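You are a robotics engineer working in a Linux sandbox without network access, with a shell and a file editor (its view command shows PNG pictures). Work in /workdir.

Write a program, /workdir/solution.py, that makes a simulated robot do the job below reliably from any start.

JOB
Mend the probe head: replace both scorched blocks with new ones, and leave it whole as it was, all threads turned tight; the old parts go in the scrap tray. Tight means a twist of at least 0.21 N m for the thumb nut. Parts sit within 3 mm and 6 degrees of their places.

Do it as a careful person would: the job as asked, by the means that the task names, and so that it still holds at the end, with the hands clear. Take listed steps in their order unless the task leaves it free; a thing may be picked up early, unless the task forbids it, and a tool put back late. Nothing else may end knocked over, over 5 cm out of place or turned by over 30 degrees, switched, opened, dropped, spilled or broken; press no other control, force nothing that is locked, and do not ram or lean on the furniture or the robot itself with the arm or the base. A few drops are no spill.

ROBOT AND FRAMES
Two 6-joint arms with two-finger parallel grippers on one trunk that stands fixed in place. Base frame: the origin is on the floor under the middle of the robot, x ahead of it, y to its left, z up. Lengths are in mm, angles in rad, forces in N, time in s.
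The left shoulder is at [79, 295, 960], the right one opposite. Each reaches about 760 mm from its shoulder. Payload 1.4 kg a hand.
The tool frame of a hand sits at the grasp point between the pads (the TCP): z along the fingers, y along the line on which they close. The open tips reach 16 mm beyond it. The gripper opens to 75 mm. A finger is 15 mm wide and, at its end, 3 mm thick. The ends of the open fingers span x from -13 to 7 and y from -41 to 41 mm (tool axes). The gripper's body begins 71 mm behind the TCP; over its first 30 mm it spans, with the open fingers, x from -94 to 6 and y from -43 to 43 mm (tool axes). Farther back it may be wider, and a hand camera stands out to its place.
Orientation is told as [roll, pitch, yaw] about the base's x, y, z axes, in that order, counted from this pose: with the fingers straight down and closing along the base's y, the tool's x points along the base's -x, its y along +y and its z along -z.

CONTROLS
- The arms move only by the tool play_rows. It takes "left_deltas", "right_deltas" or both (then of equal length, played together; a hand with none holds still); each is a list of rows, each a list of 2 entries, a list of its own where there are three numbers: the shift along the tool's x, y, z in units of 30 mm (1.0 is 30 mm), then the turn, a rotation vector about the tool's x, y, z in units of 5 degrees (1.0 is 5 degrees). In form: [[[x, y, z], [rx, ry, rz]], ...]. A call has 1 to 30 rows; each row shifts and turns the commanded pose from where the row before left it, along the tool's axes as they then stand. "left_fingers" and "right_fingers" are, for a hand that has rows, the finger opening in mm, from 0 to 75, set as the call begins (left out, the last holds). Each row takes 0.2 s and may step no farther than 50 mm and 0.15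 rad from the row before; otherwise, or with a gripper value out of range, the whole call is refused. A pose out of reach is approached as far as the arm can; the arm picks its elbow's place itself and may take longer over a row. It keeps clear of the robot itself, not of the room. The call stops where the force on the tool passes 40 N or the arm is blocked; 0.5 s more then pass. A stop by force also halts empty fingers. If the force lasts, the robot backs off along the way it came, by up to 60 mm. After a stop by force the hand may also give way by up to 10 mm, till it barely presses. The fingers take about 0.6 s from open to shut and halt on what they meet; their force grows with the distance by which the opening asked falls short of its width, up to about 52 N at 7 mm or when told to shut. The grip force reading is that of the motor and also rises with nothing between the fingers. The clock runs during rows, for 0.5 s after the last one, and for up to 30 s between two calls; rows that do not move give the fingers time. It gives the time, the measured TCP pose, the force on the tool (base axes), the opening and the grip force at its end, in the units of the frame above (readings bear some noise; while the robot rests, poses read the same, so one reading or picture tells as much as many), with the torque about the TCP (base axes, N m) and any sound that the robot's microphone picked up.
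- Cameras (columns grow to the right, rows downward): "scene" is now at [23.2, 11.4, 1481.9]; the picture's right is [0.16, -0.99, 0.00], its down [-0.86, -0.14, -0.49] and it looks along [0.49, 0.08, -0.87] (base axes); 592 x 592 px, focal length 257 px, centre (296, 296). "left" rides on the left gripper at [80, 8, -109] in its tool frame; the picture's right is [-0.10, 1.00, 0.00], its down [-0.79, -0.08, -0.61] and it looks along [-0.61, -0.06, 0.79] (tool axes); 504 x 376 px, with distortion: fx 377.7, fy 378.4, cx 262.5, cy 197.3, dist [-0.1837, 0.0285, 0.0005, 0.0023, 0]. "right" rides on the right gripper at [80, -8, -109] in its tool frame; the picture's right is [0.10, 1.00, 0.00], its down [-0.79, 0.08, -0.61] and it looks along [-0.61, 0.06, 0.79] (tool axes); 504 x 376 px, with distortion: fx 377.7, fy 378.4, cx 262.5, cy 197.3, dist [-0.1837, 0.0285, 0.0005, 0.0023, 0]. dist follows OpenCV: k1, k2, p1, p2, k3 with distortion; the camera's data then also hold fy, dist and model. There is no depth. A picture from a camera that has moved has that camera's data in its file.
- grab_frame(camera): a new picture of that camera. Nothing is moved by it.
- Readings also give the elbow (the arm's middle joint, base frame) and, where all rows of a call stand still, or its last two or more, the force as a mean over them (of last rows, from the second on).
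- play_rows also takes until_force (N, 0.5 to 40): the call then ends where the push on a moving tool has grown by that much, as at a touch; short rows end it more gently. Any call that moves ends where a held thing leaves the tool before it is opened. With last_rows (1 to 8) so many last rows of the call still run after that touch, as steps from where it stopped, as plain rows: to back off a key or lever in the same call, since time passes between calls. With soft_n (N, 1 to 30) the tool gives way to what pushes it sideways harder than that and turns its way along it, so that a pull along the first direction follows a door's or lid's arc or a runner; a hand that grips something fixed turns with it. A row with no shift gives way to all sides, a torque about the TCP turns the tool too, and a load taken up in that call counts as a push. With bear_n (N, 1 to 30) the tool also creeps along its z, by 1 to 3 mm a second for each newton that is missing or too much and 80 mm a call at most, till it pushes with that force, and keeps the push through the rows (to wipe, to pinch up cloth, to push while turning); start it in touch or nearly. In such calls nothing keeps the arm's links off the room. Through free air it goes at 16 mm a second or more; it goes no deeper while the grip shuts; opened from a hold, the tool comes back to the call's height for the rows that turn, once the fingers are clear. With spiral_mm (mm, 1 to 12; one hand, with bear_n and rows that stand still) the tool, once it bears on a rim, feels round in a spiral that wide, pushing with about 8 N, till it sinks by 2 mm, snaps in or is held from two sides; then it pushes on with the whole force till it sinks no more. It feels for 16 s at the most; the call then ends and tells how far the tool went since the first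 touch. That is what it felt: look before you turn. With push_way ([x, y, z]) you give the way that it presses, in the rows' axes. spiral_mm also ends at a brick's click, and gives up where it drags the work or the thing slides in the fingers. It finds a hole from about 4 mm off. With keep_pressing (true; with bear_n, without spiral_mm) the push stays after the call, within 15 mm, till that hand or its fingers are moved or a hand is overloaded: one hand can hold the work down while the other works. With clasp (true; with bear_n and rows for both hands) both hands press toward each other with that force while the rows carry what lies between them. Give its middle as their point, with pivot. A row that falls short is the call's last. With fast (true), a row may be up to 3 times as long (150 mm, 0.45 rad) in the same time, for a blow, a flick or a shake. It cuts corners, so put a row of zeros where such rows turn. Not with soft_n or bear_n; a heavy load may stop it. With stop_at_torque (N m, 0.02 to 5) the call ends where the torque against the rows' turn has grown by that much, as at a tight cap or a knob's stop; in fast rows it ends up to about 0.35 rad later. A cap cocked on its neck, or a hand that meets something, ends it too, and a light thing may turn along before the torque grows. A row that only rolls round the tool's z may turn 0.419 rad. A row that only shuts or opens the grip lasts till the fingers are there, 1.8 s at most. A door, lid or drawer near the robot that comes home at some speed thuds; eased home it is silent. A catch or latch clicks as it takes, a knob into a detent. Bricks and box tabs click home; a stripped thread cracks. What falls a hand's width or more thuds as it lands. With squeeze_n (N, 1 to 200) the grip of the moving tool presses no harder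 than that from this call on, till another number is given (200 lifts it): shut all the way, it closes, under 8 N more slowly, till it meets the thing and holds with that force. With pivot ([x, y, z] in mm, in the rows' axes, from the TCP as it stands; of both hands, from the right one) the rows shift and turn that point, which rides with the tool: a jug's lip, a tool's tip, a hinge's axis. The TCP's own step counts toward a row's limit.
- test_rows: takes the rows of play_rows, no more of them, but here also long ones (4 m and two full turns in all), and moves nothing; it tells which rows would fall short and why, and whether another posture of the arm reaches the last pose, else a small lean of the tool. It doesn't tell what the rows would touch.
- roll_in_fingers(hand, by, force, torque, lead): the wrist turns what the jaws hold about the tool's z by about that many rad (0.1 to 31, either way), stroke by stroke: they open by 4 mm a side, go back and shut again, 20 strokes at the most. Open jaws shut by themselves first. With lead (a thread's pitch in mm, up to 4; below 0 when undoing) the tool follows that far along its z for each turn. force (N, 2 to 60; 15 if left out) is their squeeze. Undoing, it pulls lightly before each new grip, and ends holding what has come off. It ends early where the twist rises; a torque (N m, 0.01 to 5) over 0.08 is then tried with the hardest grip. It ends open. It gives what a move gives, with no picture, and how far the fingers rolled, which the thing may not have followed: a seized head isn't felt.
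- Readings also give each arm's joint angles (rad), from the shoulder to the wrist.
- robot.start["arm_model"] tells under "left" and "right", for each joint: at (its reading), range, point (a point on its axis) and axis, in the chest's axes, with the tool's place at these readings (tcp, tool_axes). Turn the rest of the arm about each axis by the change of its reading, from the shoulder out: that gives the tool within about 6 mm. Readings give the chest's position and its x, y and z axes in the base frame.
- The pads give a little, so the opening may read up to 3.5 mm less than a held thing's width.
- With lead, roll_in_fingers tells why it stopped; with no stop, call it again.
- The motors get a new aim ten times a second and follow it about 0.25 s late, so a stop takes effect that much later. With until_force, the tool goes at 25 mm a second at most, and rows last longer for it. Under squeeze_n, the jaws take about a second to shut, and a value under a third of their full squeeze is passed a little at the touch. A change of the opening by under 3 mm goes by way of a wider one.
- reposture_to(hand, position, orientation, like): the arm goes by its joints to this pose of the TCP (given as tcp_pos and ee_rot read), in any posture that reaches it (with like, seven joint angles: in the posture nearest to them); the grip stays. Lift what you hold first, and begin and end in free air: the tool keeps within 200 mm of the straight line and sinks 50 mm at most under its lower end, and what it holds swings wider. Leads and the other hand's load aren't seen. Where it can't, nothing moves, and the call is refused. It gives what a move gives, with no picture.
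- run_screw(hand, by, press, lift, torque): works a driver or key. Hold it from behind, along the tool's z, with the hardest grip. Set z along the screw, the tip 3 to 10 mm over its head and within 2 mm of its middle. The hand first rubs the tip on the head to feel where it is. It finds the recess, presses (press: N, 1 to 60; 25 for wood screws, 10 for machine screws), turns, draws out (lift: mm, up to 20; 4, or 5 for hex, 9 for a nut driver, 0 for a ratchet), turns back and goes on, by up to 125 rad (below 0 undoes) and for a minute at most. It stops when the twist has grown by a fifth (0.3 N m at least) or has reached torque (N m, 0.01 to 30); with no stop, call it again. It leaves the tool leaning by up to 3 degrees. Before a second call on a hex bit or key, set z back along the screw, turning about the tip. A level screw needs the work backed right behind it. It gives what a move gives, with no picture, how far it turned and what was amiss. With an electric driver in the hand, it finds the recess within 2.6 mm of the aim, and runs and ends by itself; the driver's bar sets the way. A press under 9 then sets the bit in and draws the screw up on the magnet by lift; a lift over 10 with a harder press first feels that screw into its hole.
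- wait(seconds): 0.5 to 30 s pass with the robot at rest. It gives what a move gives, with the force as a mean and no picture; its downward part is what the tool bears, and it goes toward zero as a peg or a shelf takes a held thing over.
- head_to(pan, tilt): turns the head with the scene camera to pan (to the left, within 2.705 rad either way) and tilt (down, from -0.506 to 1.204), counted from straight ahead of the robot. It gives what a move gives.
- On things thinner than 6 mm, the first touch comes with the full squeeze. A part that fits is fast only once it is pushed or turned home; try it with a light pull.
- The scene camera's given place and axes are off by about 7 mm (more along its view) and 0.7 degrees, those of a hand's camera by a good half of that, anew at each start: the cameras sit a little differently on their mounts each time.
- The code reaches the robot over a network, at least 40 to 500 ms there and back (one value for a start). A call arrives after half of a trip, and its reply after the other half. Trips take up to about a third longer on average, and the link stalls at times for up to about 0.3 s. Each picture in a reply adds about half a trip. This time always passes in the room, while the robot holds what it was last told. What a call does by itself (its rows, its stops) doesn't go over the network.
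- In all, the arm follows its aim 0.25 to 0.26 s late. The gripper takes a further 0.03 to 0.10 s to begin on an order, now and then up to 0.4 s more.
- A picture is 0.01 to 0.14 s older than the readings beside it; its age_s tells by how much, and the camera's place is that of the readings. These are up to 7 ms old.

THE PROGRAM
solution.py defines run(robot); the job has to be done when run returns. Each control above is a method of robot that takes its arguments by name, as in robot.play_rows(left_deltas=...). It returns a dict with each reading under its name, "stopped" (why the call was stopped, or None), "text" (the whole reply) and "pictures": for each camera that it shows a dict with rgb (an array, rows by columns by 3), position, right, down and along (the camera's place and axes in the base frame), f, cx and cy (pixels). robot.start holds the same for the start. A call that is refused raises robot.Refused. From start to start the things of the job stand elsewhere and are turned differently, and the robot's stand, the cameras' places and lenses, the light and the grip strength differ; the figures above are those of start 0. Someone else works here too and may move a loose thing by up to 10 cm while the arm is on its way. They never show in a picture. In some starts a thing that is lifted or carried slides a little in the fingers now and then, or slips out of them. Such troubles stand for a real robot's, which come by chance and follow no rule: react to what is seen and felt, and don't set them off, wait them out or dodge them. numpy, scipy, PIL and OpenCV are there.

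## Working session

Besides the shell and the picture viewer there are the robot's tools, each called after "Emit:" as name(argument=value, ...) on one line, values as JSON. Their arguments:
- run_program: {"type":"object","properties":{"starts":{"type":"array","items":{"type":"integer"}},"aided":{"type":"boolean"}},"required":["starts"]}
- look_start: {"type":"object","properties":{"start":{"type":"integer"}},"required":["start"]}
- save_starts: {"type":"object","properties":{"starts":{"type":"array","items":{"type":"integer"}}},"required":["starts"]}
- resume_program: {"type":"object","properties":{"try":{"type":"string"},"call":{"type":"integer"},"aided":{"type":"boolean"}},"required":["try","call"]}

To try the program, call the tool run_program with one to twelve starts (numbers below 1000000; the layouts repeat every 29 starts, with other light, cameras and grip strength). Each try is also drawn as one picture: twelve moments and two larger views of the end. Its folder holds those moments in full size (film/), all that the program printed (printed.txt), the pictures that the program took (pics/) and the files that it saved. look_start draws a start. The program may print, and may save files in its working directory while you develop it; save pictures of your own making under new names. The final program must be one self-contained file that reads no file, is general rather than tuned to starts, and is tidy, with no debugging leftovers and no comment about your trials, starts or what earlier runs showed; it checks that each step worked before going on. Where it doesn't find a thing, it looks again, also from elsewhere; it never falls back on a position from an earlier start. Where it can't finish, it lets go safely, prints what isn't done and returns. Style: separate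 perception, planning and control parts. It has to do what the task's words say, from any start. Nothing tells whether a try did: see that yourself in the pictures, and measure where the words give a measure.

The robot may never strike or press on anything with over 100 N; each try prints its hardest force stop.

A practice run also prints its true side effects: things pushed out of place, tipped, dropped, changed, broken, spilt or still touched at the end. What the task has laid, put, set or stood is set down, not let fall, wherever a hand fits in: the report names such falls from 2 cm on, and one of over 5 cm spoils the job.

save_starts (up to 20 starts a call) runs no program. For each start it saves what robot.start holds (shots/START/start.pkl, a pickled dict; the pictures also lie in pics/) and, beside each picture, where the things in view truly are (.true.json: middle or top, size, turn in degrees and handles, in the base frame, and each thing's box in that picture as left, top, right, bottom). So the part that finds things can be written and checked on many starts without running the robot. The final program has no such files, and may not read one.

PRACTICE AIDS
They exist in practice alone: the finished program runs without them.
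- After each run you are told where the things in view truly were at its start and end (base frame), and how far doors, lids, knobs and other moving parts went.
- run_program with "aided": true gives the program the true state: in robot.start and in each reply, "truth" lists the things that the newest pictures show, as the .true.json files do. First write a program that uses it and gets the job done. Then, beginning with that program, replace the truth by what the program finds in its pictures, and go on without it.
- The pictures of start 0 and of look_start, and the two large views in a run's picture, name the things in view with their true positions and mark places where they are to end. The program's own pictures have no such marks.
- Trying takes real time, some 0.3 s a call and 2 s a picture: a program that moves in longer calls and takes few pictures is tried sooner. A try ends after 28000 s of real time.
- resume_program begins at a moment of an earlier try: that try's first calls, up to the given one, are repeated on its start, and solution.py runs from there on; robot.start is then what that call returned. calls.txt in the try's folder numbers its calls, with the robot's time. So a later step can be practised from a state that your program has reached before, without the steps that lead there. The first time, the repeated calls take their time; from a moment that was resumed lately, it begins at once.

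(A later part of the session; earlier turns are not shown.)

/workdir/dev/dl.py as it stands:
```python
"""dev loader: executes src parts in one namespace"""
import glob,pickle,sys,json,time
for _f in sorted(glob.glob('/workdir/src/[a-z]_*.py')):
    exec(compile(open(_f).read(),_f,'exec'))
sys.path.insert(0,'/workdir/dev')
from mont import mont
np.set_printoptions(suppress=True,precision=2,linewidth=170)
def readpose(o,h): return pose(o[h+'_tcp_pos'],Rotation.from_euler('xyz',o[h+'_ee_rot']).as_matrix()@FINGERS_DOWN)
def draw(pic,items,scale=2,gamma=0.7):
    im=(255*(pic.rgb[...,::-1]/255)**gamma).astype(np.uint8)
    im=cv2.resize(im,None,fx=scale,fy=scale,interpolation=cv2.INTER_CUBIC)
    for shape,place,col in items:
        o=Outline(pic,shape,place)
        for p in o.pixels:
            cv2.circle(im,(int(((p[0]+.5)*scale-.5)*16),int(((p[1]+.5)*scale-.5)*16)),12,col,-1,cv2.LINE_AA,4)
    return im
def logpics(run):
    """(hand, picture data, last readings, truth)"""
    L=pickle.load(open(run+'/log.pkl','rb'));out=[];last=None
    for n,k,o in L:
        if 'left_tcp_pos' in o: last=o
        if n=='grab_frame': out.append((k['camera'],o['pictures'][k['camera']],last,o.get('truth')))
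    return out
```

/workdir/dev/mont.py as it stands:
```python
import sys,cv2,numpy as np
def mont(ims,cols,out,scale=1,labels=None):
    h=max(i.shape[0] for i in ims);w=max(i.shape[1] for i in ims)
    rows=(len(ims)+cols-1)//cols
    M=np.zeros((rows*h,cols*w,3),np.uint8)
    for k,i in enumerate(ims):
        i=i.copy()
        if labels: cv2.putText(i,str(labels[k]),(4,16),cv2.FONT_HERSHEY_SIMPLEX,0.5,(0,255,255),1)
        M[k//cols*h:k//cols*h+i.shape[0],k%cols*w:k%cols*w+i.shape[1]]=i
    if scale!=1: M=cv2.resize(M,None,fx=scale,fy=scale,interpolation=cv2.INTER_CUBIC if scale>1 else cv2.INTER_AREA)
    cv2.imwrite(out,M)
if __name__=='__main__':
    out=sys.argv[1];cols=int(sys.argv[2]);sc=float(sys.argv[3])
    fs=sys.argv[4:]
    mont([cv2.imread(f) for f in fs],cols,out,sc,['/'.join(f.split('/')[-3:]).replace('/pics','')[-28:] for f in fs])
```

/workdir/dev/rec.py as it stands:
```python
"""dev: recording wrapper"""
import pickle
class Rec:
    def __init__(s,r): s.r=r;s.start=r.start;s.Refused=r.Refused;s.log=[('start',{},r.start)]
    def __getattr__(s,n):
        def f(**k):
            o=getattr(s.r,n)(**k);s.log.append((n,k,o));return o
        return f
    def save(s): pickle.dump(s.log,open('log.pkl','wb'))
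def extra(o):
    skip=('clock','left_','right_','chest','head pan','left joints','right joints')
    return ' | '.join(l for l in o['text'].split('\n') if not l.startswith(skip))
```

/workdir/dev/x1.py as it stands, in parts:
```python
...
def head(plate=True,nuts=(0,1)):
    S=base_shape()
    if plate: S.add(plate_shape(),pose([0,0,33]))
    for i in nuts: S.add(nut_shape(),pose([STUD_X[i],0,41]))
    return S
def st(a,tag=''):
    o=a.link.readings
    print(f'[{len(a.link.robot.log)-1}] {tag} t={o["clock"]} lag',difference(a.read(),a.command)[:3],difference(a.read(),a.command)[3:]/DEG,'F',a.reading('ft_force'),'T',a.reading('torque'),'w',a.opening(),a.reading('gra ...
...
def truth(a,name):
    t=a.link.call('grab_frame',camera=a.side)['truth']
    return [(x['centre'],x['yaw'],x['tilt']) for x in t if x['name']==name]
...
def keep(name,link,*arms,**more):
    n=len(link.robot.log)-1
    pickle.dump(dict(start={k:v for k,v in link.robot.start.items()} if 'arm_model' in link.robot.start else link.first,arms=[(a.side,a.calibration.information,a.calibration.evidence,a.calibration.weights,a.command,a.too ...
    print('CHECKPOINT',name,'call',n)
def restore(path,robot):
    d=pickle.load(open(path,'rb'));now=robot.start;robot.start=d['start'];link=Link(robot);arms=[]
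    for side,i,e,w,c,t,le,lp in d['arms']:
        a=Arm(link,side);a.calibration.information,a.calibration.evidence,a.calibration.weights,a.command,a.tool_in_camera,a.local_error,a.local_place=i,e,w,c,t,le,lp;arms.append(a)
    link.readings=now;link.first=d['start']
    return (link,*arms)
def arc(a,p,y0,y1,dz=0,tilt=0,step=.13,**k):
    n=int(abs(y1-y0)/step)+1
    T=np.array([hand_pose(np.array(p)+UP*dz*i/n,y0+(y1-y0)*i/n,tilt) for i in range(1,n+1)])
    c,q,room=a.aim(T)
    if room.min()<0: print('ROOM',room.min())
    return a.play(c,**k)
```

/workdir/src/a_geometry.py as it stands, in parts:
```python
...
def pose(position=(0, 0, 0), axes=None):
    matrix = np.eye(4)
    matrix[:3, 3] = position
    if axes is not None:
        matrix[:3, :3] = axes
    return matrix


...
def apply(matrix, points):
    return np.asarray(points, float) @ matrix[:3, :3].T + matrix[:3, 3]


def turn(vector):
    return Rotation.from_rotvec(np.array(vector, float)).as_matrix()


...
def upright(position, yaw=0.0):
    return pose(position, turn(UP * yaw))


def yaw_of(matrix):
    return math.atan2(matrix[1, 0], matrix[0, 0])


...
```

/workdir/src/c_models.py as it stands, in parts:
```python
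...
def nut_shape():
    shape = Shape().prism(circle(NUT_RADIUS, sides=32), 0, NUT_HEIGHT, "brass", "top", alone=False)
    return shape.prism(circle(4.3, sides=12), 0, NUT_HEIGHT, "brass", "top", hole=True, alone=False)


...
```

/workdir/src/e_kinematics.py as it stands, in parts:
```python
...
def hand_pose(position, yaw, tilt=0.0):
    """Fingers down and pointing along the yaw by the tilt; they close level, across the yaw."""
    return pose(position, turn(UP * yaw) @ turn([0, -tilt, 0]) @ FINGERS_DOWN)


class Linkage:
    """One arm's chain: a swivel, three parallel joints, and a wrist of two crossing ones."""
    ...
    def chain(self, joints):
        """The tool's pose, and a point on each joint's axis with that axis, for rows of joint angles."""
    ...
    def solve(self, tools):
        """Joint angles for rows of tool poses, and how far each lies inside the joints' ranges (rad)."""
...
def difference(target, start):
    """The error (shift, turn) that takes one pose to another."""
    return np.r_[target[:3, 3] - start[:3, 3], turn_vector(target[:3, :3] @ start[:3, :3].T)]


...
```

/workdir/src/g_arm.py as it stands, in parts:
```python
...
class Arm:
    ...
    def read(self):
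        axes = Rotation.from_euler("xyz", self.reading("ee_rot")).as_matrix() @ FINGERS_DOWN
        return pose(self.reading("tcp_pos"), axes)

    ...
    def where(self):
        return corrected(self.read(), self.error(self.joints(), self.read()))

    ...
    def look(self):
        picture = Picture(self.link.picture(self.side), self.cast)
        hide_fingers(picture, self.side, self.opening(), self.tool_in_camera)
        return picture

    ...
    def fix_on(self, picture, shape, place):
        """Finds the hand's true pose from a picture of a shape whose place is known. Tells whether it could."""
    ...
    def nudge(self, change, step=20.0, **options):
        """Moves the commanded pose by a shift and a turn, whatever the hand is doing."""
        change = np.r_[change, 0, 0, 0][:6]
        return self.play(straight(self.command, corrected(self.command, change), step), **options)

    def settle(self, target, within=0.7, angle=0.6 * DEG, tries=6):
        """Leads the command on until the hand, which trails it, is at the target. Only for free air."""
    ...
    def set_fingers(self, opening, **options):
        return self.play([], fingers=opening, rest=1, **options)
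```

View /workdir/runs/010_start14/film.png

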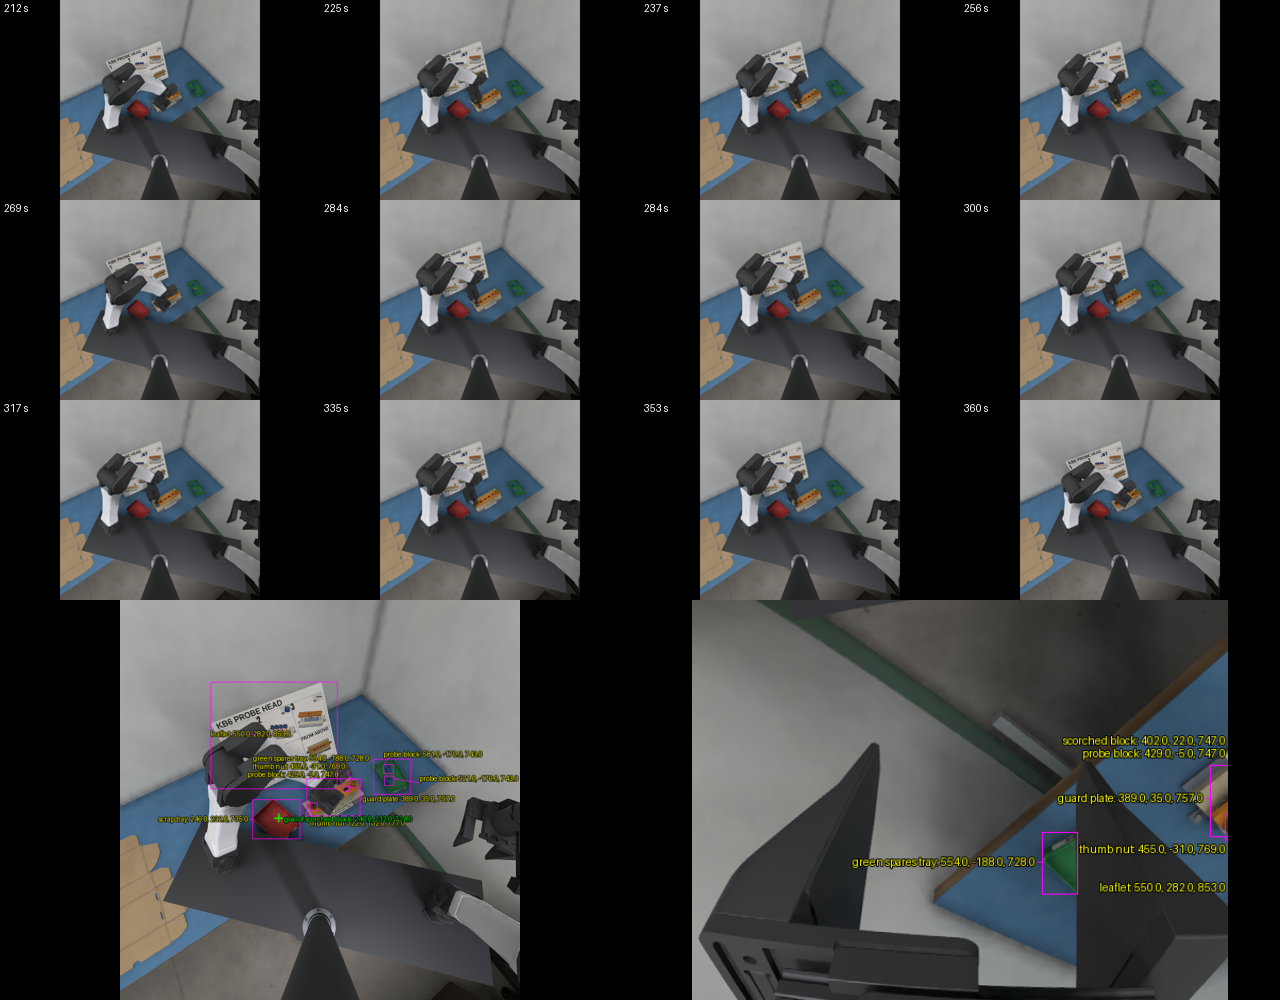

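```bash
cd /workdir; cat > dev/t9.py <<'EOF'
from dl import *
L=pickle.load(open('/workdir/runs/010_start14/log.pkl','rb'))
ck=pickle.load(open('/workdir/runs/008_start14/ck_b.pkl','rb'));st=ck['start']
lk=Linkage(st['arm_model']['left'],pose(st['chest position'],Rotation.from_matrix(np.transpose(st['chest axes'])).as_matrix()))
print(lk.limits/DEG)
C=readpose(L[20][2],'left')
for i in range(23,46):
    n,k,o=L[i]
    if n!='play_rows': continue
    for d,w in k['left_deltas']: C=C@pose(np.array(d)*30,turn(np.array(w)*5*DEG))
    R=readpose(o,'left');e=difference(R,C)
    print(i,len(k['left_deltas']),k.get('left_fingers'),'lag',e[:3],e[3:]/DEG,'q',np.array(o['left_joint angles'])[lk.used]/DEG,'dq',(np.array(o['left_joint angles'])[lk.used]-lk.solve(C)[0])/DEG,'F',o['left_ft_force'],'T',o['left_torque'])
print(L[23][2]['text']);print(L[25][1]);print(L[27][1])
EOF
cd dev; python t9.py
```

```text
[[-148.  173.]
 [ -88.  118.]
 [   2.  175.]
 [ -88.   88.]
 [   2.  178.]
 [-118.  118.]]
23 2 None lag [ 0.8  3.3 -6.8] [-1.69  2.38  0.11] q [ 27.22  29.91 114.88  34.61  83.48  62.8 ] dq [-1.84  2.15 -0.75  0.03 -2.69 -1.71] F [-3.3, -2.2, 7.6] T [0.07, -0.2, 0.0]
25 9 None lag [ 0.35  7.36 -6.44] [-0.4   2.26 -0.01] q [ 44.4   27.67 118.6   32.31  87.78 -70.7 ] dq [-1.89  0.82  0.2   0.28 -1.99 -1.82] F [-2.9, -6.2, 23.9] T [0.2, 0.43, 0.04]
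27 1 40.0 lag [  3.85  12.36 -11.14] [ 0.55  1.43 -0.21] q [ 44.    28.48 119.    31.23  89.09 -71.39] dq [-2.29  1.62  0.6  -0.81 -0.67 -2.51] F [0.3, 0.7, 1.8] T [-0.01, 0.05, -0.02]
28 9 None lag [  4.62  11.95 -13.14] [ 0.67  1.54 -0.62] q [ 28.71  29.51 116.2   32.6   88.69  63.03] dq [-2.22  2.93 -0.85 -0.34 -0.3  -2.75] F [2.0, -1.5, -0.2] T [-0.01, 0.05, -0.04]
29 1 24.0 lag [  8.62   8.85 -12.84] [-0.08  0.4  -0.22] q [ 28.82  29.22 116.6   31.    88.58  63.43] dq [-2.1   2.64 -0.45 -1.94 -0.42 -2.34] F [3.2, -3.8, 0.2] T [0.29, 0.19, -0.01]
30 9 None lag [ -1.81  -2.01 -12.42] [-2.66  3.24  0.41] q [ 44.58  28.59 118.32  30.88  85.49 -70.02] dq [-1.73  1.89 -0.02 -1.36 -4.28 -1.15] F [-6.4, -7.5, 11.0] T [0.08, -0.22, 0.08]
32 1 40.0 lag [ -3.11  -4.61 -11.62] [-3.24  3.51  0.4 ] q [ 44.81  28.42 118.32  30.88  85.03 -69.79] dq [-1.5   1.71 -0.02 -1.36 -4.74 -0.92] F [-0.2, -0.4, -0.3] T [0.0, 0.02, 0.0]
33 9 None lag [  4.73   8.54 -12.86] [-4.34  4.04  0.08] q [ 26.01  28.99 116.31  32.72  84.91  60.91] dq [-4.52  3.62 -0.65 -1.35 -5.94 -4.09] F [3.0, -2.4, 0.8] T [0.07, 0.06, -0.06]
34 1 24.0 lag [ 10.03   9.44 -13.36] [-4.13  2.99  0.65] q [ 25.9   28.99 116.2   31.91  85.6   61.31] dq [-4.63  3.62 -0.76 -2.16 -5.26 -3.69] F [0.6, -1.3, -1.3] T [-0.07, 0.0, 0.01]
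35 9 None lag [ 31.69  -6.81 -10.69] [-7.45 -2.13 -0.5 ] q [ 41.08  27.1  119.29  24.58  87.2  -74.48] dq [-4.86  1.27  0.72 -8.64 -4.41 -4.9 ] F [6.4, -4.5, -1.7] T [0.1, 0.01, 0.15]
37 1 40.0 lag [ 38.09 -10.71  -8.99] [-8.11 -3.81 -1.13] q [ 41.08  26.99 119.29  22.98  87.72 -75.17] dq [ -4.86   1.16   0.72 -10.24  -3.9   -5.59] F [8.0, -5.5, -1.6] T [0.01, -0.02, 0.09]
38 9 None lag [  6.3   16.51 -15.74] [-1.77  3.86 -0.04] q [ 25.78  29.51 115.79  33.58  87.32  60.39] dq [-4.74  4.06 -1.2  -0.39 -3.54 -4.6 ] F [1.4, 0.4, -1.2] T [0.13, -0.03, 0.02]
39 1 24.0 lag [  8.2   14.41 -15.64] [-2.34  3.26  0.19] q [ 25.9   29.39 116.08  32.72  87.09  60.68] dq [-4.63  3.95 -0.91 -1.25 -3.77 -4.31] F [2.5, -1.0, -0.6] T [0.04, 0.0, 0.0]
40 9 None lag [32.76 -3.54 -9.67] [-6.44 -2.32 -0.16] q [ 40.91  27.22 119.12  25.1   88.12 -74.43] dq [-5.03  1.31  0.51 -8.01 -3.5  -4.83] F [5.6, -4.4, 0.8] T [0.04, 0.06, 0.12]
41 1 40.0 lag [37.96 -8.24 -7.57] [-7.71 -3.85 -0.59] q [ 41.02  26.81 119.4   23.38  88.12 -74.71] dq [-4.91  0.91  0.8  -9.73 -3.5  -5.12] F [7.8, -4.9, 2.6] T [0.1, 0.14, 0.15]
42 9 None lag [  6.57  16.19 -16.82] [-2.13  3.26  0.07] q [ 25.78  29.39 116.6   32.37  87.2   60.62] dq [-4.73  3.87 -0.43 -1.48 -3.65 -4.36] F [2.7, -0.7, -1.5] T [0.01, -0.04, -0.02]
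43 1 24.0 lag [  8.77  13.89 -15.72] [-2.93  3.2   0.24] q [ 25.73  29.39 116.31  32.09  86.57  60.68] dq [-4.79  3.87 -0.72 -1.77 -4.28 -4.3 ] F [0.6, -0.1, 0.2] T [0.0, -0.03, -0.01]
44 9 None lag [32.63 -2.77 -9.55] [-6.65 -2.35 -0.26] q [ 40.79  27.1  119.4   24.92  87.89 -74.6 ] dq [-5.14  1.12  0.76 -8.07 -3.72 -5.  ] F [7.5, -4.4, 2.0] T [0.08, 0.07, 0.13]
clock: 255.8
left_tcp_pos: [321.8, 100.3, 788.1]
left_ee_rot: [-0.061, 0.096, 0.618]
left_ft_force: [-3.3, -2.2, 7.6]
left_mean force: [0.19, 0.25, 8.42]
left_torque: [0.07, -0.2, 0.0]
left_gripper_width: 28.5
left_grasp_force: 52.4
left_joint angles: [0.475, 0.522, 0.0, 2.005, 0.604, 1.457, 1.096]
left_elbow: [195.1, 231.2, 1189.2]
right_tcp_pos: [201.8, -329.7, 989.2]
right_ee_rot: [-0.002, -0.005, -0.174]
right_ft_force: [-0.4, 0.2, -0.3]
right_mean force: [0.01, -0.07, -0.03]
right_torque: [0.02, 0.05, 0.01]
right_gripper_width: 74.9
right_grasp_force: 0.1
right_joint angles: [-0.197, -0.323, 0.0, 2.058, 1.401, 1.573, -0.023]
right_elbow: [-3.0, -287.0, 1209.7]
left joints allow a turn about the tool's z of: [3.316, -0.873]
the left tool went since the first touch: [-0.8, 1.3, -4.5]
chest position: [-0.1, -0.0, 960.0]
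chest axes: [[1.0, 0.0, 0.0001], [0.0, 1.0, 0.0001], [-0.0001, -0.0001, 1.0]]
head pan, tilt: [0.225, 1.138]
{'left_deltas': [[[0.1162853217566995, -0.0322358762855752, 0.09719437591338267], [-0.10916940734469614, -0.5925969363551736, 3.463612465212019]], [[0.032477649179134004, -0.009438326494269234, 0.033866281414786197], [-0.029121266806530464, 0.020339428141160167, 3.334294980773435]], [[0.031413850703271844, -0.012337511528626048, 0.03225267320896137], [-0.018886272109954683, 0.026353250950175065, 3.3337312700902997]], [[0.02934074454187794, -0.013594680535952837, 0.02865124560891748], [-0.006362716366885899, 0.02590786748853543, 3.332961125653811]], [[0.026740438550646672, -0.015344172559701027, 0.02411397552452096], [0.0029281107365386277, 0.02120406460542054, 3.3326016333368207]], [[0.02302709164937274, -0.01686626223997223, 0.018734000377336694], [0.008177831274069656, 0.014345085834712003, 3.332598539791564]], [[0.01858914144641659, -0.016834811222582857, 0.012414857904805862], [0.009444713583389044, 0.00656376835352815, 3.332773792792371]], [[0.01449058648657661, -0.01461489626637255, 0.0051821130995032645], [0.006670086076482823, -0.0007017824550741816, 3.3330328460494347]], [[0.011982123321435742, -0.01036083030353249, -0.0028060935061148483], [0.00023188397204152234, -0.005598851151467137, 3.333342747231222]]], 'fast': True, 'stop_at_torque': 0.15}
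{'left_deltas': [[[0.0, 0.0, 0.0], [0.0, 0.0, 0.0]]], 'left_fingers': 40.0}
```

```bash
cd /workdir
cat > solution.py <<'EOF'
import sys; sys.path.insert(0,'/workdir/dev')
from x1 import *
def run(robot):
    robot=Rec(robot)
    try: go(robot)
    finally: robot.save()
def go(robot):
    link,L,R=restore('/workdir/runs/008_start14/ck_b.pkl',robot)
    F=upright([388.9,35.4,720],-45*DEG);S=head(nuts=(1,));N=nut_shape()
    a=L
    y0,y1=-117*DEG,33*DEG
    p=apply(F,[-94,0,63.+7.2-2])
    a.set_fingers(40,squeeze_n=200);arc(a,p,y0,y1,step=.3,fast=True);a.command=a.read();a.settle(hand_pose(p,y1));a.fix_on(a.look(),S,F);a.settle(hand_pose(p,y1));st(a,'start')
    opts=[dict(),dict(step=.3,fast=True),dict(stop_at_torque=.15),dict(step=.3,fast=True,stop_at_torque=.15),dict(step=.42,fast=True,stop_at_torque=.15)]
    for k in range(20):
        o=opts[k] if k<5 else opts[3] if k<12 else opts[2]
        a.set_fingers(25);st(a,'grip')
        r=arc(a,p,y1,y0,dz=-.52,**o);p[2]-=.52;st(a,f'in {k} {o}')
        if r: print(truth(a,'thumb nut')[0])
        a.set_fingers(40);st(a,'open')
        y=yaw_of(a.where()@pose(axes=FINGERS_DOWN))
        a.command=a.read()
        arc(a,p,y,y1,step=.3,fast=True);st(a,'back');a.settle(hand_pose(p,y1),within=1.5,angle=DEG)
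        if r: break
    a.set_fingers(0);st(a,'hard grip');y=y1
    keep('t',link,L,R,p=p)
    for k in range(30):
        arc(a,p,y,y-2.5*DEG);y-=2.5*DEG;st(a,f'tight {k}')
        if k%4==3: print(truth(a,'thumb nut')[0])
    a.set_fingers(40);a.nudge([0,0,40])
EOF
```

```text
(no output)
```

Emit:
resume_program(try="runs/008_start14", call=126, aided=true)

```text
start 14: the program ran to its end; ended at 396 s after 123 calls; force stops 0; side effects: none; picture: runs/011_start14/film.png
truly, at the start (base frame, mm): guard plate middle [389.0, 35.0, 757.0], turned -45.0 degrees; probe block middle [521.0, -176.0, 743.0], turned -31.0 degrees; probe block middle [375.0, 49.0, 747.0], turned -45.0 degrees; probe block middle [581.0, -170.0, 743.0], turned 40.0 degrees; probe block middle [429.0, -5.0, 747.0], turned -45.0 degrees; thumb nut middle [322.0, 102.0, 769.0], turned -45.0 degrees; thumb nut middle [455.0, -31.0, 769.0], turned -45.0 degrees; scorched block middle [349.0, 76.0, 747.0], turned -45.0 degrees; scorched block middle [402.0, 22.0, 747.0], turned -45.0 degrees; scrap tray top [246.0, 232.0, 724.0], turned -29.0 degrees; scrap tray middle [246.0, 232.0, 735.0], turned -29.0 degrees; leaflet middle [550.0, 282.0, 853.0], turned -48.0 degrees; green spares tray middle [554.0, -188.0, 728.0], turned -56.0 degrees
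truly, at the end (base frame, mm): guard plate middle [389.0, 35.0, 757.0], turned -45.0 degrees; probe block middle [521.0, -176.0, 743.0], turned -31.0 degrees; probe block middle [375.0, 49.0, 747.0], turned -45.0 degrees; probe block middle [581.0, -170.0, 743.0], turned 40.0 degrees; probe block middle [429.0, -5.0, 747.0], turned -45.0 degrees; thumb nut middle [322.0, 102.0, 769.0], turned -85.0 degrees; thumb nut middle [455.0, -31.0, 769.0], turned -45.0 degrees; scorched block middle [349.0, 76.0, 747.0], turned -45.0 degrees; scorched block middle [402.0, 22.0, 747.0], turned -45.0 degrees; scrap tray top [246.0, 232.0, 724.0], turned -29.0 degrees; scrap tray middle [246.0, 232.0, 735.0], turned -29.0 degrees; leaflet middle [550.0, 282.0, 853.0], turned -48.0 degrees; green spares tray middle [554.0, -188.0, 728.0], turned -56.0 degrees
 ] [0.06 0.57 3.35] F [-2.8  1.4 -0.4] T [0.14 0.1  0.47] w 28.5 55.1 
[98] tight 11 t=375.1 lag [-0.05 -0.54  0.82] [-0.1   0.3   2.75] F [-1.8  0.2 -0.2] T [0.21 0.15 0.27] w 28.1 55.0 
([322.0, 102.0, 769.0], -71.0, 0)
[100] tight 12 t=376.3 lag [ 0.36 -0.57  0.75] [0.04 0.07 1.81] F [-3.9  3.4 -0.1] T [-0.38 -0.15  0.19] w 27.7 55.2 
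[101] tight 13 t=377.4 lag [ 1.77 -0.29  0.98] [-0.02  0.05  1.72] F [ 2.4 -3.2  0. ] T [0.37 0.18 0.12] w 27.0 54.9 
[102] tight 14 t=378.3 lag [ 1.09 -0.43  0.8 ] [ 0.26 -0.02  2.55] F [-2.   2.  -0.7] T [-0.04  0.05  0.31] w 27.0 55.5 
[103] tight 15 t=379.3 lag [ 1.71 -0.47  0.92] [0.13 0.02 3.33] F [-1.6 -0.4 -0.5] T [0.13 0.11 0.43] w 27.0 54.8 
([322.0, 102.0, 769.0], -72.0, 0)
[105] tight 16 t=380.6 lag [ 2.04 -0.71  1.05] [ 0.22 -0.01  4.04] F [-2.  -0.4  0.1] T [0.27 0.07 0.54] w 27.0 55.3 
[106] tight 17 t=381.5 lag [ 1.96 -1.06  0.87] [0.19 0.02 4.82] F [-2.1  2.5  0.1] T [0.15 0.08 0.69] w 27.0 54.1 
[107] tight 18 t=382.5 lag [ 2.09 -1.32  0.79] [ 0.22 -0.01  5.02] F [-0.3  1.6 -0.8] T [-0.1   0.19  0.89] w 27.0 54.8 
[108] tight 19 t=383.4 lag [ 2.02 -1.18  1.11] [ 0.22 -0.1   5.51] F [-0.3  2.5 -0.3] T [-0.04  0.12  0.84] w 27.0 55.7 
([322.0, 102.0, 769.0], -77.0, 0)
[110] tight 20 t=384.8 lag [ 2.45 -1.54  1.03] [ 0.35 -0.11  6.  ] F [2.2 0.  0.8] T [0.06 0.07 0.95] w 27.0 54.7 
[111] tight 21 t=385.7 lag [ 2.18 -1.61  1.04] [ 0.4  -0.16  6.44] F [-0.6  1.8  0.3] T [-0.16  0.13  0.98] w 27.0 54.8 
[112] tight 22 t=386.7 lag [ 2.32 -1.89  1.06] [ 0.41 -0.15  6.41] F [0.1 3.2 0. ] T [-0.19  0.12  1.01] w 27.0 55.1 
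[113] tight 23 t=387.6 lag [ 2.35 -2.17  1.17] [ 0.42 -0.27  6.9 ] F [0.4 2.7 0.9] T [-0.15  0.07  1.1 ] w 27.0 55.3 
([322.0, 102.0, 769.0], -83.0, 0)
[115] tight 24 t=388.8 lag [ 2.89 -2.25  1.48] [ 0.34 -0.29  6.19] F [2.1 0.7 0.1] T [-0.18  0.08  0.93] w 27.4 54.6 
[116] tight 25 t=389.9 lag [ 2.92 -2.24  1.19] [ 0.2  -0.28  6.22] F [-0.5  2.9 -0.6] T [-0.23  0.04  1.02] w 27.7 55.2 
[117] tight 26 t=390.8 lag [ 3.36 -2.73  0.99] [ 0.22 -0.42  5.74] F [-0.5  2.2  0.3] T [-0.12  0.05  0.89] w 27.7 55.5 
[118] tight 27 t=391.8 lag [ 3.79 -2.93  1.19] [ 0.08 -0.47  5.48] F [-0.1  1.6  0.4] T [ 0.05 -0.07  0.8 ] w 28.1 55.3 
([322.0, 102.0, 769.0], -85.0, 0)
[120] tight 28 t=393.1 lag [ 3.92 -3.63  0.99] [-0.11 -0.68  5.4 ] F [ 3.3 -1.2  2.1] T [-0.19  0.11  0.81] w 28.1 54.8 
[121] tight 29 t=394.0 lag [ 3.96 -3.74  0.89] [-0.32 -0.67  4.97] F [-1.5  0.9 -0.5] T [-0.01 -0.13  0.57] w 28.1 55.1
```

```bash
cd /workdir; cat runs/011*/printed.txt | cut -c1-290 | head -72
```

```text
[11] start t=225.2 lag [ 0.67 -0.42  0.11] [-0.2  -0.16  0.3 ] F [ 2.  -0.4 -0.6] T [ 0.01  0.02 -0.01] w 39.9 0.1 
[12] grip t=226.6 lag [ 0.57 -1.02  0.31] [-0.29 -0.23  0.3 ] F [-2.7  0.6 -0.1] T [0.02 0.01 0.03] w 27.4 27.2 
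[13] in 0 {} t=231.6 lag [0.62 0.21 0.55] [-0.33 -0.08  0.37] F [ 2.7 -2.7  1.2] T [0.25 0.31 0.05] w 27.4 27.1 
[14] open t=233.0 lag [ 0.32 -0.09  0.35] [-0.23 -0.12  0.09] F [ 0.2 -0.2 -0.3] T [0.03 0.03 0.01] w 40.3 0.0 
[15] back t=235.5 lag [ 0.87 -0.82 -0.13] [ 0.02 -0.16 -0.12] F [ 0.9 -1.5 -1.5] T [ 0.04  0.01 -0.03] w 40.3 0.0 
[16] grip t=237.4 lag [ 1.07  0.48 -0.53] [ 0.11  0.11 -0.13] F [-3.2  1.   0.2] T [ 0.02 -0.05  0.02] w 28.5 33.9 
[17] in 1 {'step': 0.3, 'fast': True} t=239.9 lag [1.12 0.6  0.07] [0.09 0.17 0.75] F [ 0.4 -1.2  1.5] T [-0.03 -0.01  0.03] w 28.5 33.0 
[18] open t=241.0 lag [ 0.62  0.7  -0.33] [-0.13  0.08  0.64] F [ 0.7 -0.4 -0.8] T [0.01 0.   0.03] w 39.5 0.0 
[19] back t=243.6 lag [-0.33 -0.02 -0.31] [ 0.18 -0.19 -1.05] F [ 1.4 -0.9 -0.4] T [0.07 0.02 0.02] w 39.5 0.1 
[21] grip t=245.9 lag [ 0.53  0.3  -0.12] [ 0.18 -0.28 -0.67] F [-0.1 -0.5 -0.9] T [0.04 0.04 0.03] w 28.9 42.4 
[22] in 2 {'stop_at_torque': 0.15} t=250.8 lag [ 0.42 -0.4   0.59] [ 0.26 -0.16  0.13] F [ 0.7 -1.3  1.7] T [0.   0.01 0.07] w 28.9 42.3 
[23] open t=252.3 lag [ 0.12 -0.6   0.29] [ 0.36 -0.08 -0.51] F [ 0.8 -1.3  0.3] T [ 0.04 -0.02  0.03] w 39.9 0.0 
[24] back t=254.8 lag [ 1.18  0.18 -0.49] [-0.05  0.14 -0.53] F [ 1.6 -0.4 -2.2] T [ 0.04  0.03 -0.05] w 39.9 0.0 
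[25] grip t=256.2 lag [ 1.08  0.68 -0.49] [-0.19  0.04 -0.12] F [ 1.7 -1.6  0.5] T [0.15 0.06 0.02] w 27.4 25.5 
[26] in 3 {'step': 0.3, 'fast': True, 'stop_at_torque': 0.15} t=258.7 lag [ 0.72 -0.3   0.21] [-0.27  0.34  0.35] F [ 0.3 -1.7  0. ] T [-0.11 -0.15  0.06] w 27.4 25.1 
[27] open t=259.9 lag [ 0.52 -0.4   0.41] [-0.44  0.1   0.25] F [ 1.5 -1.3 -1.2] T [-0.01  0.02 -0.02] w 40.3 0.0 
[28] back t=262.4 lag [ 0.58  1.38 -0.87] [ 0.18  0.01 -0.65] F [ 2.1 -1.1 -1.4] T [ 0.01 -0.02 -0.04] w 40.3 0.1 
[30] grip t=265.2 lag [ 0.69  0.94 -0.45] [ 0.01 -0.36 -0.53] F [ 0.  -0.7  0.7] T [ 0.06  0.1  -0.01] w 28.5 33.2 
[31] in 4 {'step': 0.42, 'fast': True, 'stop_at_torque': 0.15} t=267.3 lag [ 0.12 -0.6  -0.17] [ 0.28 -0.24 -0.15] F [-0.2 -1.4  3.4] T [-0.04  0.07  0.04] w 28.5 33.0 
[32] open t=268.4 lag [ 0.12 -0.6  -0.07] [ 0.23 -0.21 -0.32] F [ 0.5 -0.1  0.7] T [0.01 0.03 0.04] w 39.5 0.1 
[33] back t=271.1 lag [ 0.18  2.17 -1.74] [ 0.09  0.24 -0.14] F [ 2.5 -1.5 -1. ] T [0.   0.02 0.  ] w 39.5 0.0 
[35] grip t=273.3 lag [ 0.39  1.52 -1.46] [-0.2  -0.28 -0.22] F [ 3.1 -2.   0.6] T [0.19 0.26 0.  ] w 28.9 42.4 
[36] in 5 {'step': 0.3, 'fast': True, 'stop_at_torque': 0.15} t=275.9 lag [ 0.72 -0.   -0.15] [-0.75  0.25  0.19] F [ 2.1 -2.3  1.6] T [0.09 0.09 0.02] w 28.9 40.9 
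[37] open t=277.0 lag [ 0.32  0.3  -0.35] [-0.49  0.13 -0.15] F [ 0.  -0.9 -0.2] T [-0.02  0.05  0.02] w 39.9 0.0 
[38] back t=279.5 lag [-0.92  2.17 -0.72] [ 0.58 -0.06 -0.14] F [ 1.  -0.5 -0.6] T [ 0.02  0.02 -0.01] w 39.9 0.0 
[40] grip t=281.8 lag [-0.23  2.17  0.04] [ 0.7  -0.24 -0.1 ] F [ 1.7 -1.4  2. ] T [0.06 0.07 0.03] w 27.4 26.1 
[41] in 6 {'step': 0.3, 'fast': True, 'stop_at_torque': 0.15} t=284.3 lag [ 0.23 -0.1   0.98] [-0.02 -0.22  0.37] F [ 2.3 -2.7  5.2] T [0.16 0.21 0.04] w 27.4 26.3 
[42] open t=285.5 lag [0.13 0.7  0.48] [ 0.25 -0.03  0.07] F [-0.4  0.7 -0.4] T [0.01 0.01 0.03] w 40.3 0.1 
[43] back t=288.0 lag [-1.11  1.27 -1.  ] [ 0.32 -0.09 -0.36] F [ 1.9 -0.4 -1.2] T [ 0.03 -0.02 -0.03] w 40.3 0.0 
[47] grip t=292.6 lag [-0.57  0.23 -0.39] [ 0.2  -0.14 -0.06] F [ 1.  -1.1  0.6] T [ 0.07  0.01 -0.04] w 28.9 32.8 
[48] in 7 {'step': 0.3, 'fast': True, 'stop_at_torque': 0.15} t=295.6 lag [ 0.63  0.4  -0.6 ] [ 0.23 -0.09  0.64] F [ 1.  -2.6  4.6] T [-0.08 -0.08  0.09] w 28.5 33.2 
[49] open t=296.7 lag [-0.37  0.3  -0.8 ] [ 0.18 -0.19  0.48] F [ 1.5 -1.3  0. ] T [-0.04 -0.03  0.  ] w 39.5 0.1 
[50] back t=299.2 lag [-0.31  0.67 -0.68] [ 0.35  0.27 -0.66] F [ 1.  -0.6 -1.1] T [ 0.   -0.01  0.  ] w 39.5 0.1 
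[51] grip t=300.6 lag [-0.11 -0.13 -0.38] [ 0.19  0.3  -0.77] F [-2.   0.3  0.1] T [-0.01  0.01  0.01] w 28.9 42.0 
[52] in 8 {'step': 0.3, 'fast': True, 'stop_at_torque': 0.15} t=303.5 lag [0.63 0.09 0.22] [-0.11  0.13 -0.16] F [ 0.2 -1.1 -0.1] T [-0.07 -0.02  0.05] w 28.9 42.8 
[53] open t=304.6 lag [ 0.23  1.09 -0.28] [-0.16  0.29 -0.34] F [ 1.5  0.2 -0.6] T [ 0.01 -0.02  0.01] w 39.9 0.0 
[54] back t=307.2 lag [-0.81 -0.43 -0.36] [ 0.27  0.08 -0.54] F [ 1.9 -0.9 -1.6] T [ 0.03 -0.02 -0.02] w 39.9 0.0 
[55] grip t=308.5 lag [-0.21 -0.13  0.04] [ 0.1   0.03 -0.13] F [ 1.8 -2.2 -0.2] T [0.19 0.02 0.  ] w 27.4 26.3 
[56] in 9 {'step': 0.3, 'fast': True, 'stop_at_torque': 0.15} t=311.1 lag [0.43 0.19 0.44] [ 0.06 -0.45  0.1 ] F [ 3.5 -2.2  0.9] T [0.12 0.31 0.07] w 27.4 27.0 
[57] open t=312.2 lag [-0.07  0.29  0.04] [ 0.19 -0.45 -0.02] F [ 1.1 -1.1 -0.1] T [ 0.01 -0.01  0.01] w 40.3 0.0 
[58] back t=314.8 lag [-1.51  0.47 -0.74] [ 0.34  0.48 -0.44] F [ 1.6 -1.1 -0.7] T [ 0.03  0.   -0.03] w 40.3 0.1 
[60] grip t=317.8 lag [-1.36  0.22 -0.49] [ 0.07  0.46 -0.23] F [-0.8 -1.1 -0.3] T [ 0.   -0.05  0.  ] w 28.9 33.2 
[61] in 10 {'step': 0.3, 'fast': True, 'stop_at_torque': 0.15} t=320.4 lag [ 0.33 -0.31  0.36] [0.17 0.07 0.29] F [ 2.6 -1.3  0.4] T [0.06 0.19 0.03] w 28.5 32.5 
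[62] open t=321.8 lag [ 0.53 -0.71  0.36] [ 0.15  0.01 -0.05] F [-0.9  0.8  0.2] T [ 0.01 -0.02  0.06] w 39.5 0.0 
[63] back t=324.3 lag [-1.11  2.17 -1.22] [ 0.25  0.41 -0.66] F [ 2.  -1.  -1.6] T [-0.01  0.   -0.02] w 39.5 0.0 
[65] grip t=326.6 lag [-0.94  1.74 -1.22] [-0.12  0.28 -0.24] F [-2.3  1.   0.4] T [ 0.02 -0.04  0.  ] w 28.9 42.6 
[66] in 11 {'step': 0.3, 'fast': True, 'stop_at_torque': 0.15} t=329.2 lag [ 0.33 -0.41 -0.02] [-0.42  0.28  0.3 ] F [ 2.5 -2.5  4.2] T [0.18 0.19 0.06] w 28.9 42.5 
[67] open t=330.3 lag [-0.57  0.59 -0.32] [-0.27  0.33  0.17] F [ 1.6 -0.8  0.2] T [0.01 0.   0.  ] w 39.5 0.1 
[68] back t=332.8 lag [-1.    0.47 -0.5 ] [ 0.32  0.11 -0.54] F [ 1.5 -1.3 -1.4] T [-0.03  0.02 -0.03] w 39.5 0.1 
[69] grip t=334.1 lag [-0.5  -0.03 -0.5 ] [ 0.05  0.2  -0.25] F [ 0.4 -0.6  0.3] T [ 0.05 -0.01  0.05] w 27.4 27.1 
[70] in 12 {'stop_at_torque': 0.15} t=339.2 lag [ 0.53  0.39 -0.4 ] [0.17 0.07 0.24] F [ 1.8 -0.5  0.9] T [0.1  0.13 0.04] w 27.4 26.8 
[71] open t=340.6 lag [ 0.53  0.19 -0.2 ] [ 0.2   0.12 -0.06] F [ 1.1 -0.4  0.1] T [0.02 0.01 0.05] w 40.3 0.0 
[72] back t=343.1 lag [-1.    1.27 -0.58] [ 0.15 -0.15 -0.47] F [ 2.4 -1.  -0.4] T [0.01 0.01 0.  ] w 40.3 0.2 
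[74] grip t=345.9 lag [-0.79  0.84 -0.75] [ 0.18 -0.31 -0.39] F [-2.   1.3  0.6] T [-0.04  0.   -0.07] w 28.5 33.8 
[75] in 13 {'stop_at_torque': 0.15} t=352.4 lag [ 0.04 -0.81  0.32] [-0.49 -0.01  1.  ] F [-1.7 -0.7  1.2] T [ 0.01 -0.14  0.18] w 27.4 25.5 
[76] open t=353.6 lag [ 0.04 -1.01  0.22] [-0.28 -0.23  0.21] F [-0.2 -0.7 -0.1] T [-0.05  0.02  0.04] w 40.3 0.0 
[77] back t=356.1 lag [-1.9   1.57 -0.16] [ 0.55  0.27 -0.67] F [ 2.6 -0.3 -0.6] T [-0.01  0.02 -0.03] w 40.3 0.1 
[79] grip t=358.2 lag [-1.3   1.24 -0.61] [ 0.5   0.04 -0.57] F [-2.2  1.   0.9] T [-0.11 -0.11  0.01] w 28.9 42.4 
[80] in 14 {'stop_at_torque': 0.15} t=359.4 lag [0. 0. 0.] [0. 0. 0.] F [ 1.8 -1.8  0.5] T [-0.04  0.04 -0.11] w 28.9 41.3 stopped in row 3 (left hand): the torque grew by the amount asked; the commanded pose is now the measured one
([322.0, 102.0, 769.0], -56.0, 0)
[82] open t=360.8 lag [-1.4  0.3 -0.7] [0.07 0.11 0.57] F [0.1 0.  0. ] T [ 0.    0.   -0.01] w 39.9 0.1 
[83] back t=361.8 lag [0.   0.07 0.16] [-0.02  0.09 -0.07] F [ 0.9 -0.6 -0.6] T [ 0.   -0.03  0.  ] w 39.9 0.0 
[84] hard grip t=362.9 lag [0.4  0.47 0.36] [-0.02  0.09  0.21] F [ 0.  -1.8  0.3] T [-0.01  0.   -0.06] w 28.9 55.3 
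CHECKPOINT t call 84
[85] tight 0 t=363.8 lag [0.18 0.35 0.28] [0.01 0.42 1.61] F [-5.5  1.1 -0.7] T [-0.28 -0.4   0.24] w 28.9 54.8 
[86] tight 1 t=364.8 lag [-0.63 -0.88  0.39] [0.   0.38 1.82] F [-1.9  1.2  0.2] T [-0.28 -0.27  0.27] w 28.9 54.8 
[87] tight 2 t=365.7 lag [-0.65 -0.89  0.51] [0.06 0.45 2.42] F [-4.5  2.4 -0.2] T [-0.39 -0.11  0.36] w 28.9 54.9 
[88] tight 3 t=366.6 lag [-0.56 -1.01  0.33] [0.06 0.61 2.62] F [-4.3  2.  -0.2] T [-0.3  -0.2   0.32] w 28.9 54.8 
([322.0, 102.0, 769.0], -63.0, 0)
[90] tight 4 t=368.0 lag [-0.47 -1.03  0.45] [0.07 0.78 2.82] F [-2.9  2.1 -0.5] T [-0.22 -0.15  0.43] w 28.9 54.8 
[91] tight 5 t=369.0 lag [-0.37 -1.04  0.17] [0.17 0.72 3.71] F [-3.6  3.2  0.2] T [-0.49 -0.23  0.53] w 28.9 55.5 
[92] tight 6 t=370.0 lag [-0.48 -1.25  0.4 ] [0.19 0.7  4.14] F [-0.8  0.7  0.5] T [0.13 0.21 0.49] w 28.9 54.9 
```

```bash
cd /workdir; cat runs/011*/printed.txt | cut -c1-290 | sed -n 72,82p; grep -c -i -E "crack|sound|click" runs/011*/printed.txt
```

```text
[92] tight 6 t=370.0 lag [-0.48 -1.25  0.4 ] [0.19 0.7  4.14] F [-0.8  0.7  0.5] T [0.13 0.21 0.49] w 28.9 54.9 
[93] tight 7 t=370.9 lag [-0.48 -1.17  0.32] [0.14 0.84 4.18] F [-2.   1.4 -1. ] T [-0.11 -0.05  0.58] w 28.9 55.4 
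([322.0, 102.0, 769.0], -70.0, 0)
[95] tight 8 t=372.3 lag [-0.48 -1.08  0.35] [0.21 0.82 4.2 ] F [-4.5  3.1 -0.5] T [-0.14 -0.13  0.69] w 28.9 55.3 
[96] tight 9 t=373.2 lag [-0.77 -0.9   0.57] [0.15 0.84 3.38] F [-2.8 -0.2 -0.9] T [ 0.   -0.05  0.49] w 28.5 55.1 
[97] tight 10 t=374.1 lag [-0.36 -0.92  0.6 ] [0.06 0.57 3.35] F [-2.8  1.4 -0.4] T [0.14 0.1  0.47] w 28.5 55.1 
[98] tight 11 t=375.1 lag [-0.05 -0.54  0.82] [-0.1   0.3   2.75] F [-1.8  0.2 -0.2] T [0.21 0.15 0.27] w 28.1 55.0 
([322.0, 102.0, 769.0], -71.0, 0)
[100] tight 12 t=376.3 lag [ 0.36 -0.57  0.75] [0.04 0.07 1.81] F [-3.9  3.4 -0.1] T [-0.38 -0.15  0.19] w 27.7 55.2 
[101] tight 13 t=377.4 lag [ 1.77 -0.29  0.98] [-0.02  0.05  1.72] F [ 2.4 -3.2  0. ] T [0.37 0.18 0.12] w 27.0 54.9 
[102] tight 14 t=378.3 lag [ 1.09 -0.43  0.8 ] [ 0.26 -0.02  2.55] F [-2.   2.  -0.7] T [-0.04  0.05  0.31] w 27.0 55.5 
0
```

```bash
cd /workdir; cat > dev/t10.py <<'EOF'
from dl import *
for s in range(29):
    o=pickle.load(open(f'/workdir/shots/{s}/start.pkl','rb'))
    t=json.load(open(f'/workdir/shots/{s}/pics/000_scene.true.json'))['things']
    lf=[(x['centre'],x['yaw'],x['size']) for x in t if x['name']=='leaflet']
    print(s,o['left_tcp_pos'],o['right_tcp_pos'],np.round(o['left_ee_rot'],1),o['head pan, tilt'],lf)
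st=o
for h in('left',):
    lk=Linkage(st['arm_model'][h],pose(st['chest position'],Rotation.from_matrix(np.transpose(st['chest axes'])).as_matrix()))
    for T in(hand_pose([200,300,990],0),hand_pose([200,300,1030],0),hand_pose([450,300,780],0)):
        q,room=lk.solve(T);print(q/DEG,room);print(lk.chain(q)[1])
EOF
cd dev; python t10.py
```

```text
0 [322.9, 227.4, 1017.1] [312.3, -118.3, 978.3] [-0. -0. -0.] [0.164, 1.056] []
1 [307.9, 128.8, 957.2] [315.0, -111.8, 957.0] [-0.  0. -0.] [0.068, 1.155] [([592.0, 194.0, 853.0], -34.0, [420.0, 193.0, 265.0])]
2 [307.8, 132.8, 956.7] [287.3, -169.9, 1003.9] [ 0. -0. -0.] [-0.063, 0.979] []
3 [348.8, 187.5, 956.9] [306.2, -133.8, 957.0] [ 0. -0. -0.] [-0.021, 1.159] [([615.0, 162.0, 853.0], -65.0, [420.0, 193.0, 265.0])]
4 [315.2, 113.9, 956.8] [306.2, -133.1, 957.0] [-0. -0. -0.] [-0.045, 1.112] [([612.0, 178.0, 853.0], -24.0, [420.0, 193.0, 265.0])]
5 [349.0, 186.6, 956.9] [263.2, -459.1, 956.3] [ 0. -0. -0.] [-0.108, 1.152] [([663.0, 161.0, 853.0], -35.0, [420.0, 193.0, 265.0])]
6 [329.5, 218.7, 956.8] [252.5, -102.8, 1014.1] [ 0. -0. -0.] [0.117, 1.08] [([562.0, 241.0, 853.0], -37.0, [420.0, 193.0, 265.0])]
7 [359.6, 165.6, 956.9] [304.2, -137.4, 996.8] [ 0. -0. -0.] [-0.012, 1.098] [([748.0, 77.0, 853.0], -38.0, [420.0, 193.0, 265.0])]
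8 [349.2, 184.1, 956.9] [320.4, -94.0, 957.1] [-0. -0. -0.] [0.159, 1.091] [([602.0, 233.0, 853.0], -47.0, [420.0, 193.0, 265.0])]
9 [277.9, 185.1, 1013.3] [311.5, -118.1, 957.3] [-0.  0. -0.] [0.152, 1.094] [([640.0, 218.0, 853.0], -38.0, [420.0, 193.0, 265.0])]
10 [256.3, 93.8, 1016.3] [243.7, -480.7, 979.6] [-0.  0. -0.] [0.075, 0.888] []
11 [264.5, 71.7, 1013.6] [310.2, -124.6, 957.0] [ 0. -0. -0.] [0.056, 1.122] [([616.0, 82.0, 853.0], -39.0, [420.0, 193.0, 265.0])]
12 [257.0, 92.9, 1005.6] [307.5, -130.2, 957.0] [ 0.  0. -0.] [-0.126, 0.983] []
13 [353.1, 179.5, 956.7] [306.9, -131.4, 956.9] [ 0. -0. -0.] [0.068, 1.124] [([618.0, 126.0, 853.0], -56.0, [420.0, 193.0, 265.0])]
14 [321.1, 232.5, 956.5] [314.3, -111.6, 957.0] [ 0. -0. -0.] [0.225, 1.138] [([550.0, 282.0, 853.0], -48.0, [420.0, 193.0, 265.0])]
15 [330.6, 218.3, 981.9] [274.4, -441.7, 1016.5] [ 0. -0. -0.] [-0.061, 1.122] [([642.0, 168.0, 853.0], -32.0, [420.0, 193.0, 265.0])]
16 [255.5, 95.9, 1009.1] [353.1, -175.9, 957.0] [-0.  0. -0.] [0.183, 1.089] [([497.0, 197.0, 853.0], -51.0, [420.0, 193.0, 265.0])]
17 [316.8, 105.2, 956.9] [348.4, -186.8, 956.9] [-0.  0. -0.] [0.199, 1.115] [([657.0, 105.0, 853.0], -44.0, [420.0, 193.0, 265.0])]
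18 [370.3, 224.1, 956.9] [277.3, -437.9, 982.7] [-0. -0. -0.] [0.262, 1.201] [([596.0, 286.0, 853.0], -37.0, [420.0, 193.0, 265.0])]
19 [307.9, 248.3, 956.7] [287.3, -417.3, 955.7] [ 0. -0. -0.] [0.319, 1.021] [([524.0, 308.0, 853.0], -50.0, [420.0, 193.0, 265.0])]
20 [300.9, 144.2, 993.7] [316.5, -106.7, 957.2] [-0.  0. -0.] [0.115, 1.107] [([526.0, 279.0, 853.0], -40.0, [420.0, 193.0, 265.0])]
21 [295.4, 156.0, 1018.8] [318.5, -101.0, 957.2] [-0.  0. -0.] [0.101, 1.103] [([550.0, 292.0, 853.0], -47.0, [420.0, 193.0, 265.0])]
22 [355.1, 174.6, 957.0] [261.4, -457.3, 988.5] [-0. -0. -0.] [0.04, 1.15] [([627.0, 125.0, 853.0], -32.0, [420.0, 193.0, 265.0])]
23 [270.5, -37.7, 957.4] [315.6, -355.9, 987.1] [-0.  0. -0.] [-0.628, 1.18] [([545.0, -338.0, 853.0], -76.0, [420.0, 193.0, 265.0])]
24 [359.9, 166.5, 956.9] [337.7, -203.7, 956.9] [ 0. -0. -0.] [-0.126, 1.014] []
25 [263.4, 71.7, 1005.7] [249.7, -471.5, 988.2] [-0.  0. -0.] [0.023, 1.141] [([642.0, 78.0, 853.0], -47.0, [420.0, 193.0, 265.0])]
26 [308.3, 126.8, 956.8] [260.8, -458.1, 986.0] [-0.  0. -0.] [-0.065, 1.182] [([626.0, 195.0, 853.0], -42.0, [420.0, 193.0, 265.0])]
27 [305.4, 134.6, 957.1] [316.3, -107.6, 956.9] [-0.  0. -0.] [0.229, 1.124] [([506.0, 235.0, 853.0], -46.0, [420.0, 193.0, 265.0])]
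28 [319.0, 98.6, 957.5] [335.8, -207.8, 977.6] [-0.  0. -0.] [0.014, 1.037] []
[ -0.02 -19.28 118.24  81.04  90.    -0.01] 0.12150290878553327
[[  59.86  299.99  919.1 ]
 [  79.91  299.95  960.  ]
 [  -7.3   299.97 1209.18]
 [ 244.09  299.97 1230.31]
 [ 283.53  300.03 1156.34]
 [ 244.07  300.06 1121.01]]
[ -0.02 -17.87 108.1   89.78  90.    -0.01] -0.030981580440937018
[[  59.86  299.99  919.1 ]
 [  79.91  299.95  960.  ]
 [  -1.17  299.97 1211.24]
 [ 244.09  299.97 1270.31]
 [ 283.53  300.03 1196.34]
 [ 244.07  300.06 1161.01]]
[-0.01 46.82 85.44 47.73 90.   -0.  ] 0.5004927811701395
[[  59.86  299.99  919.1 ]
 [  79.91  299.94  960.  ]
 [ 272.39  299.98 1140.69]
 [ 494.09  299.94 1020.31]
 [ 533.53  299.99  946.34]
 [ 494.07  300.03  911.01]]
```

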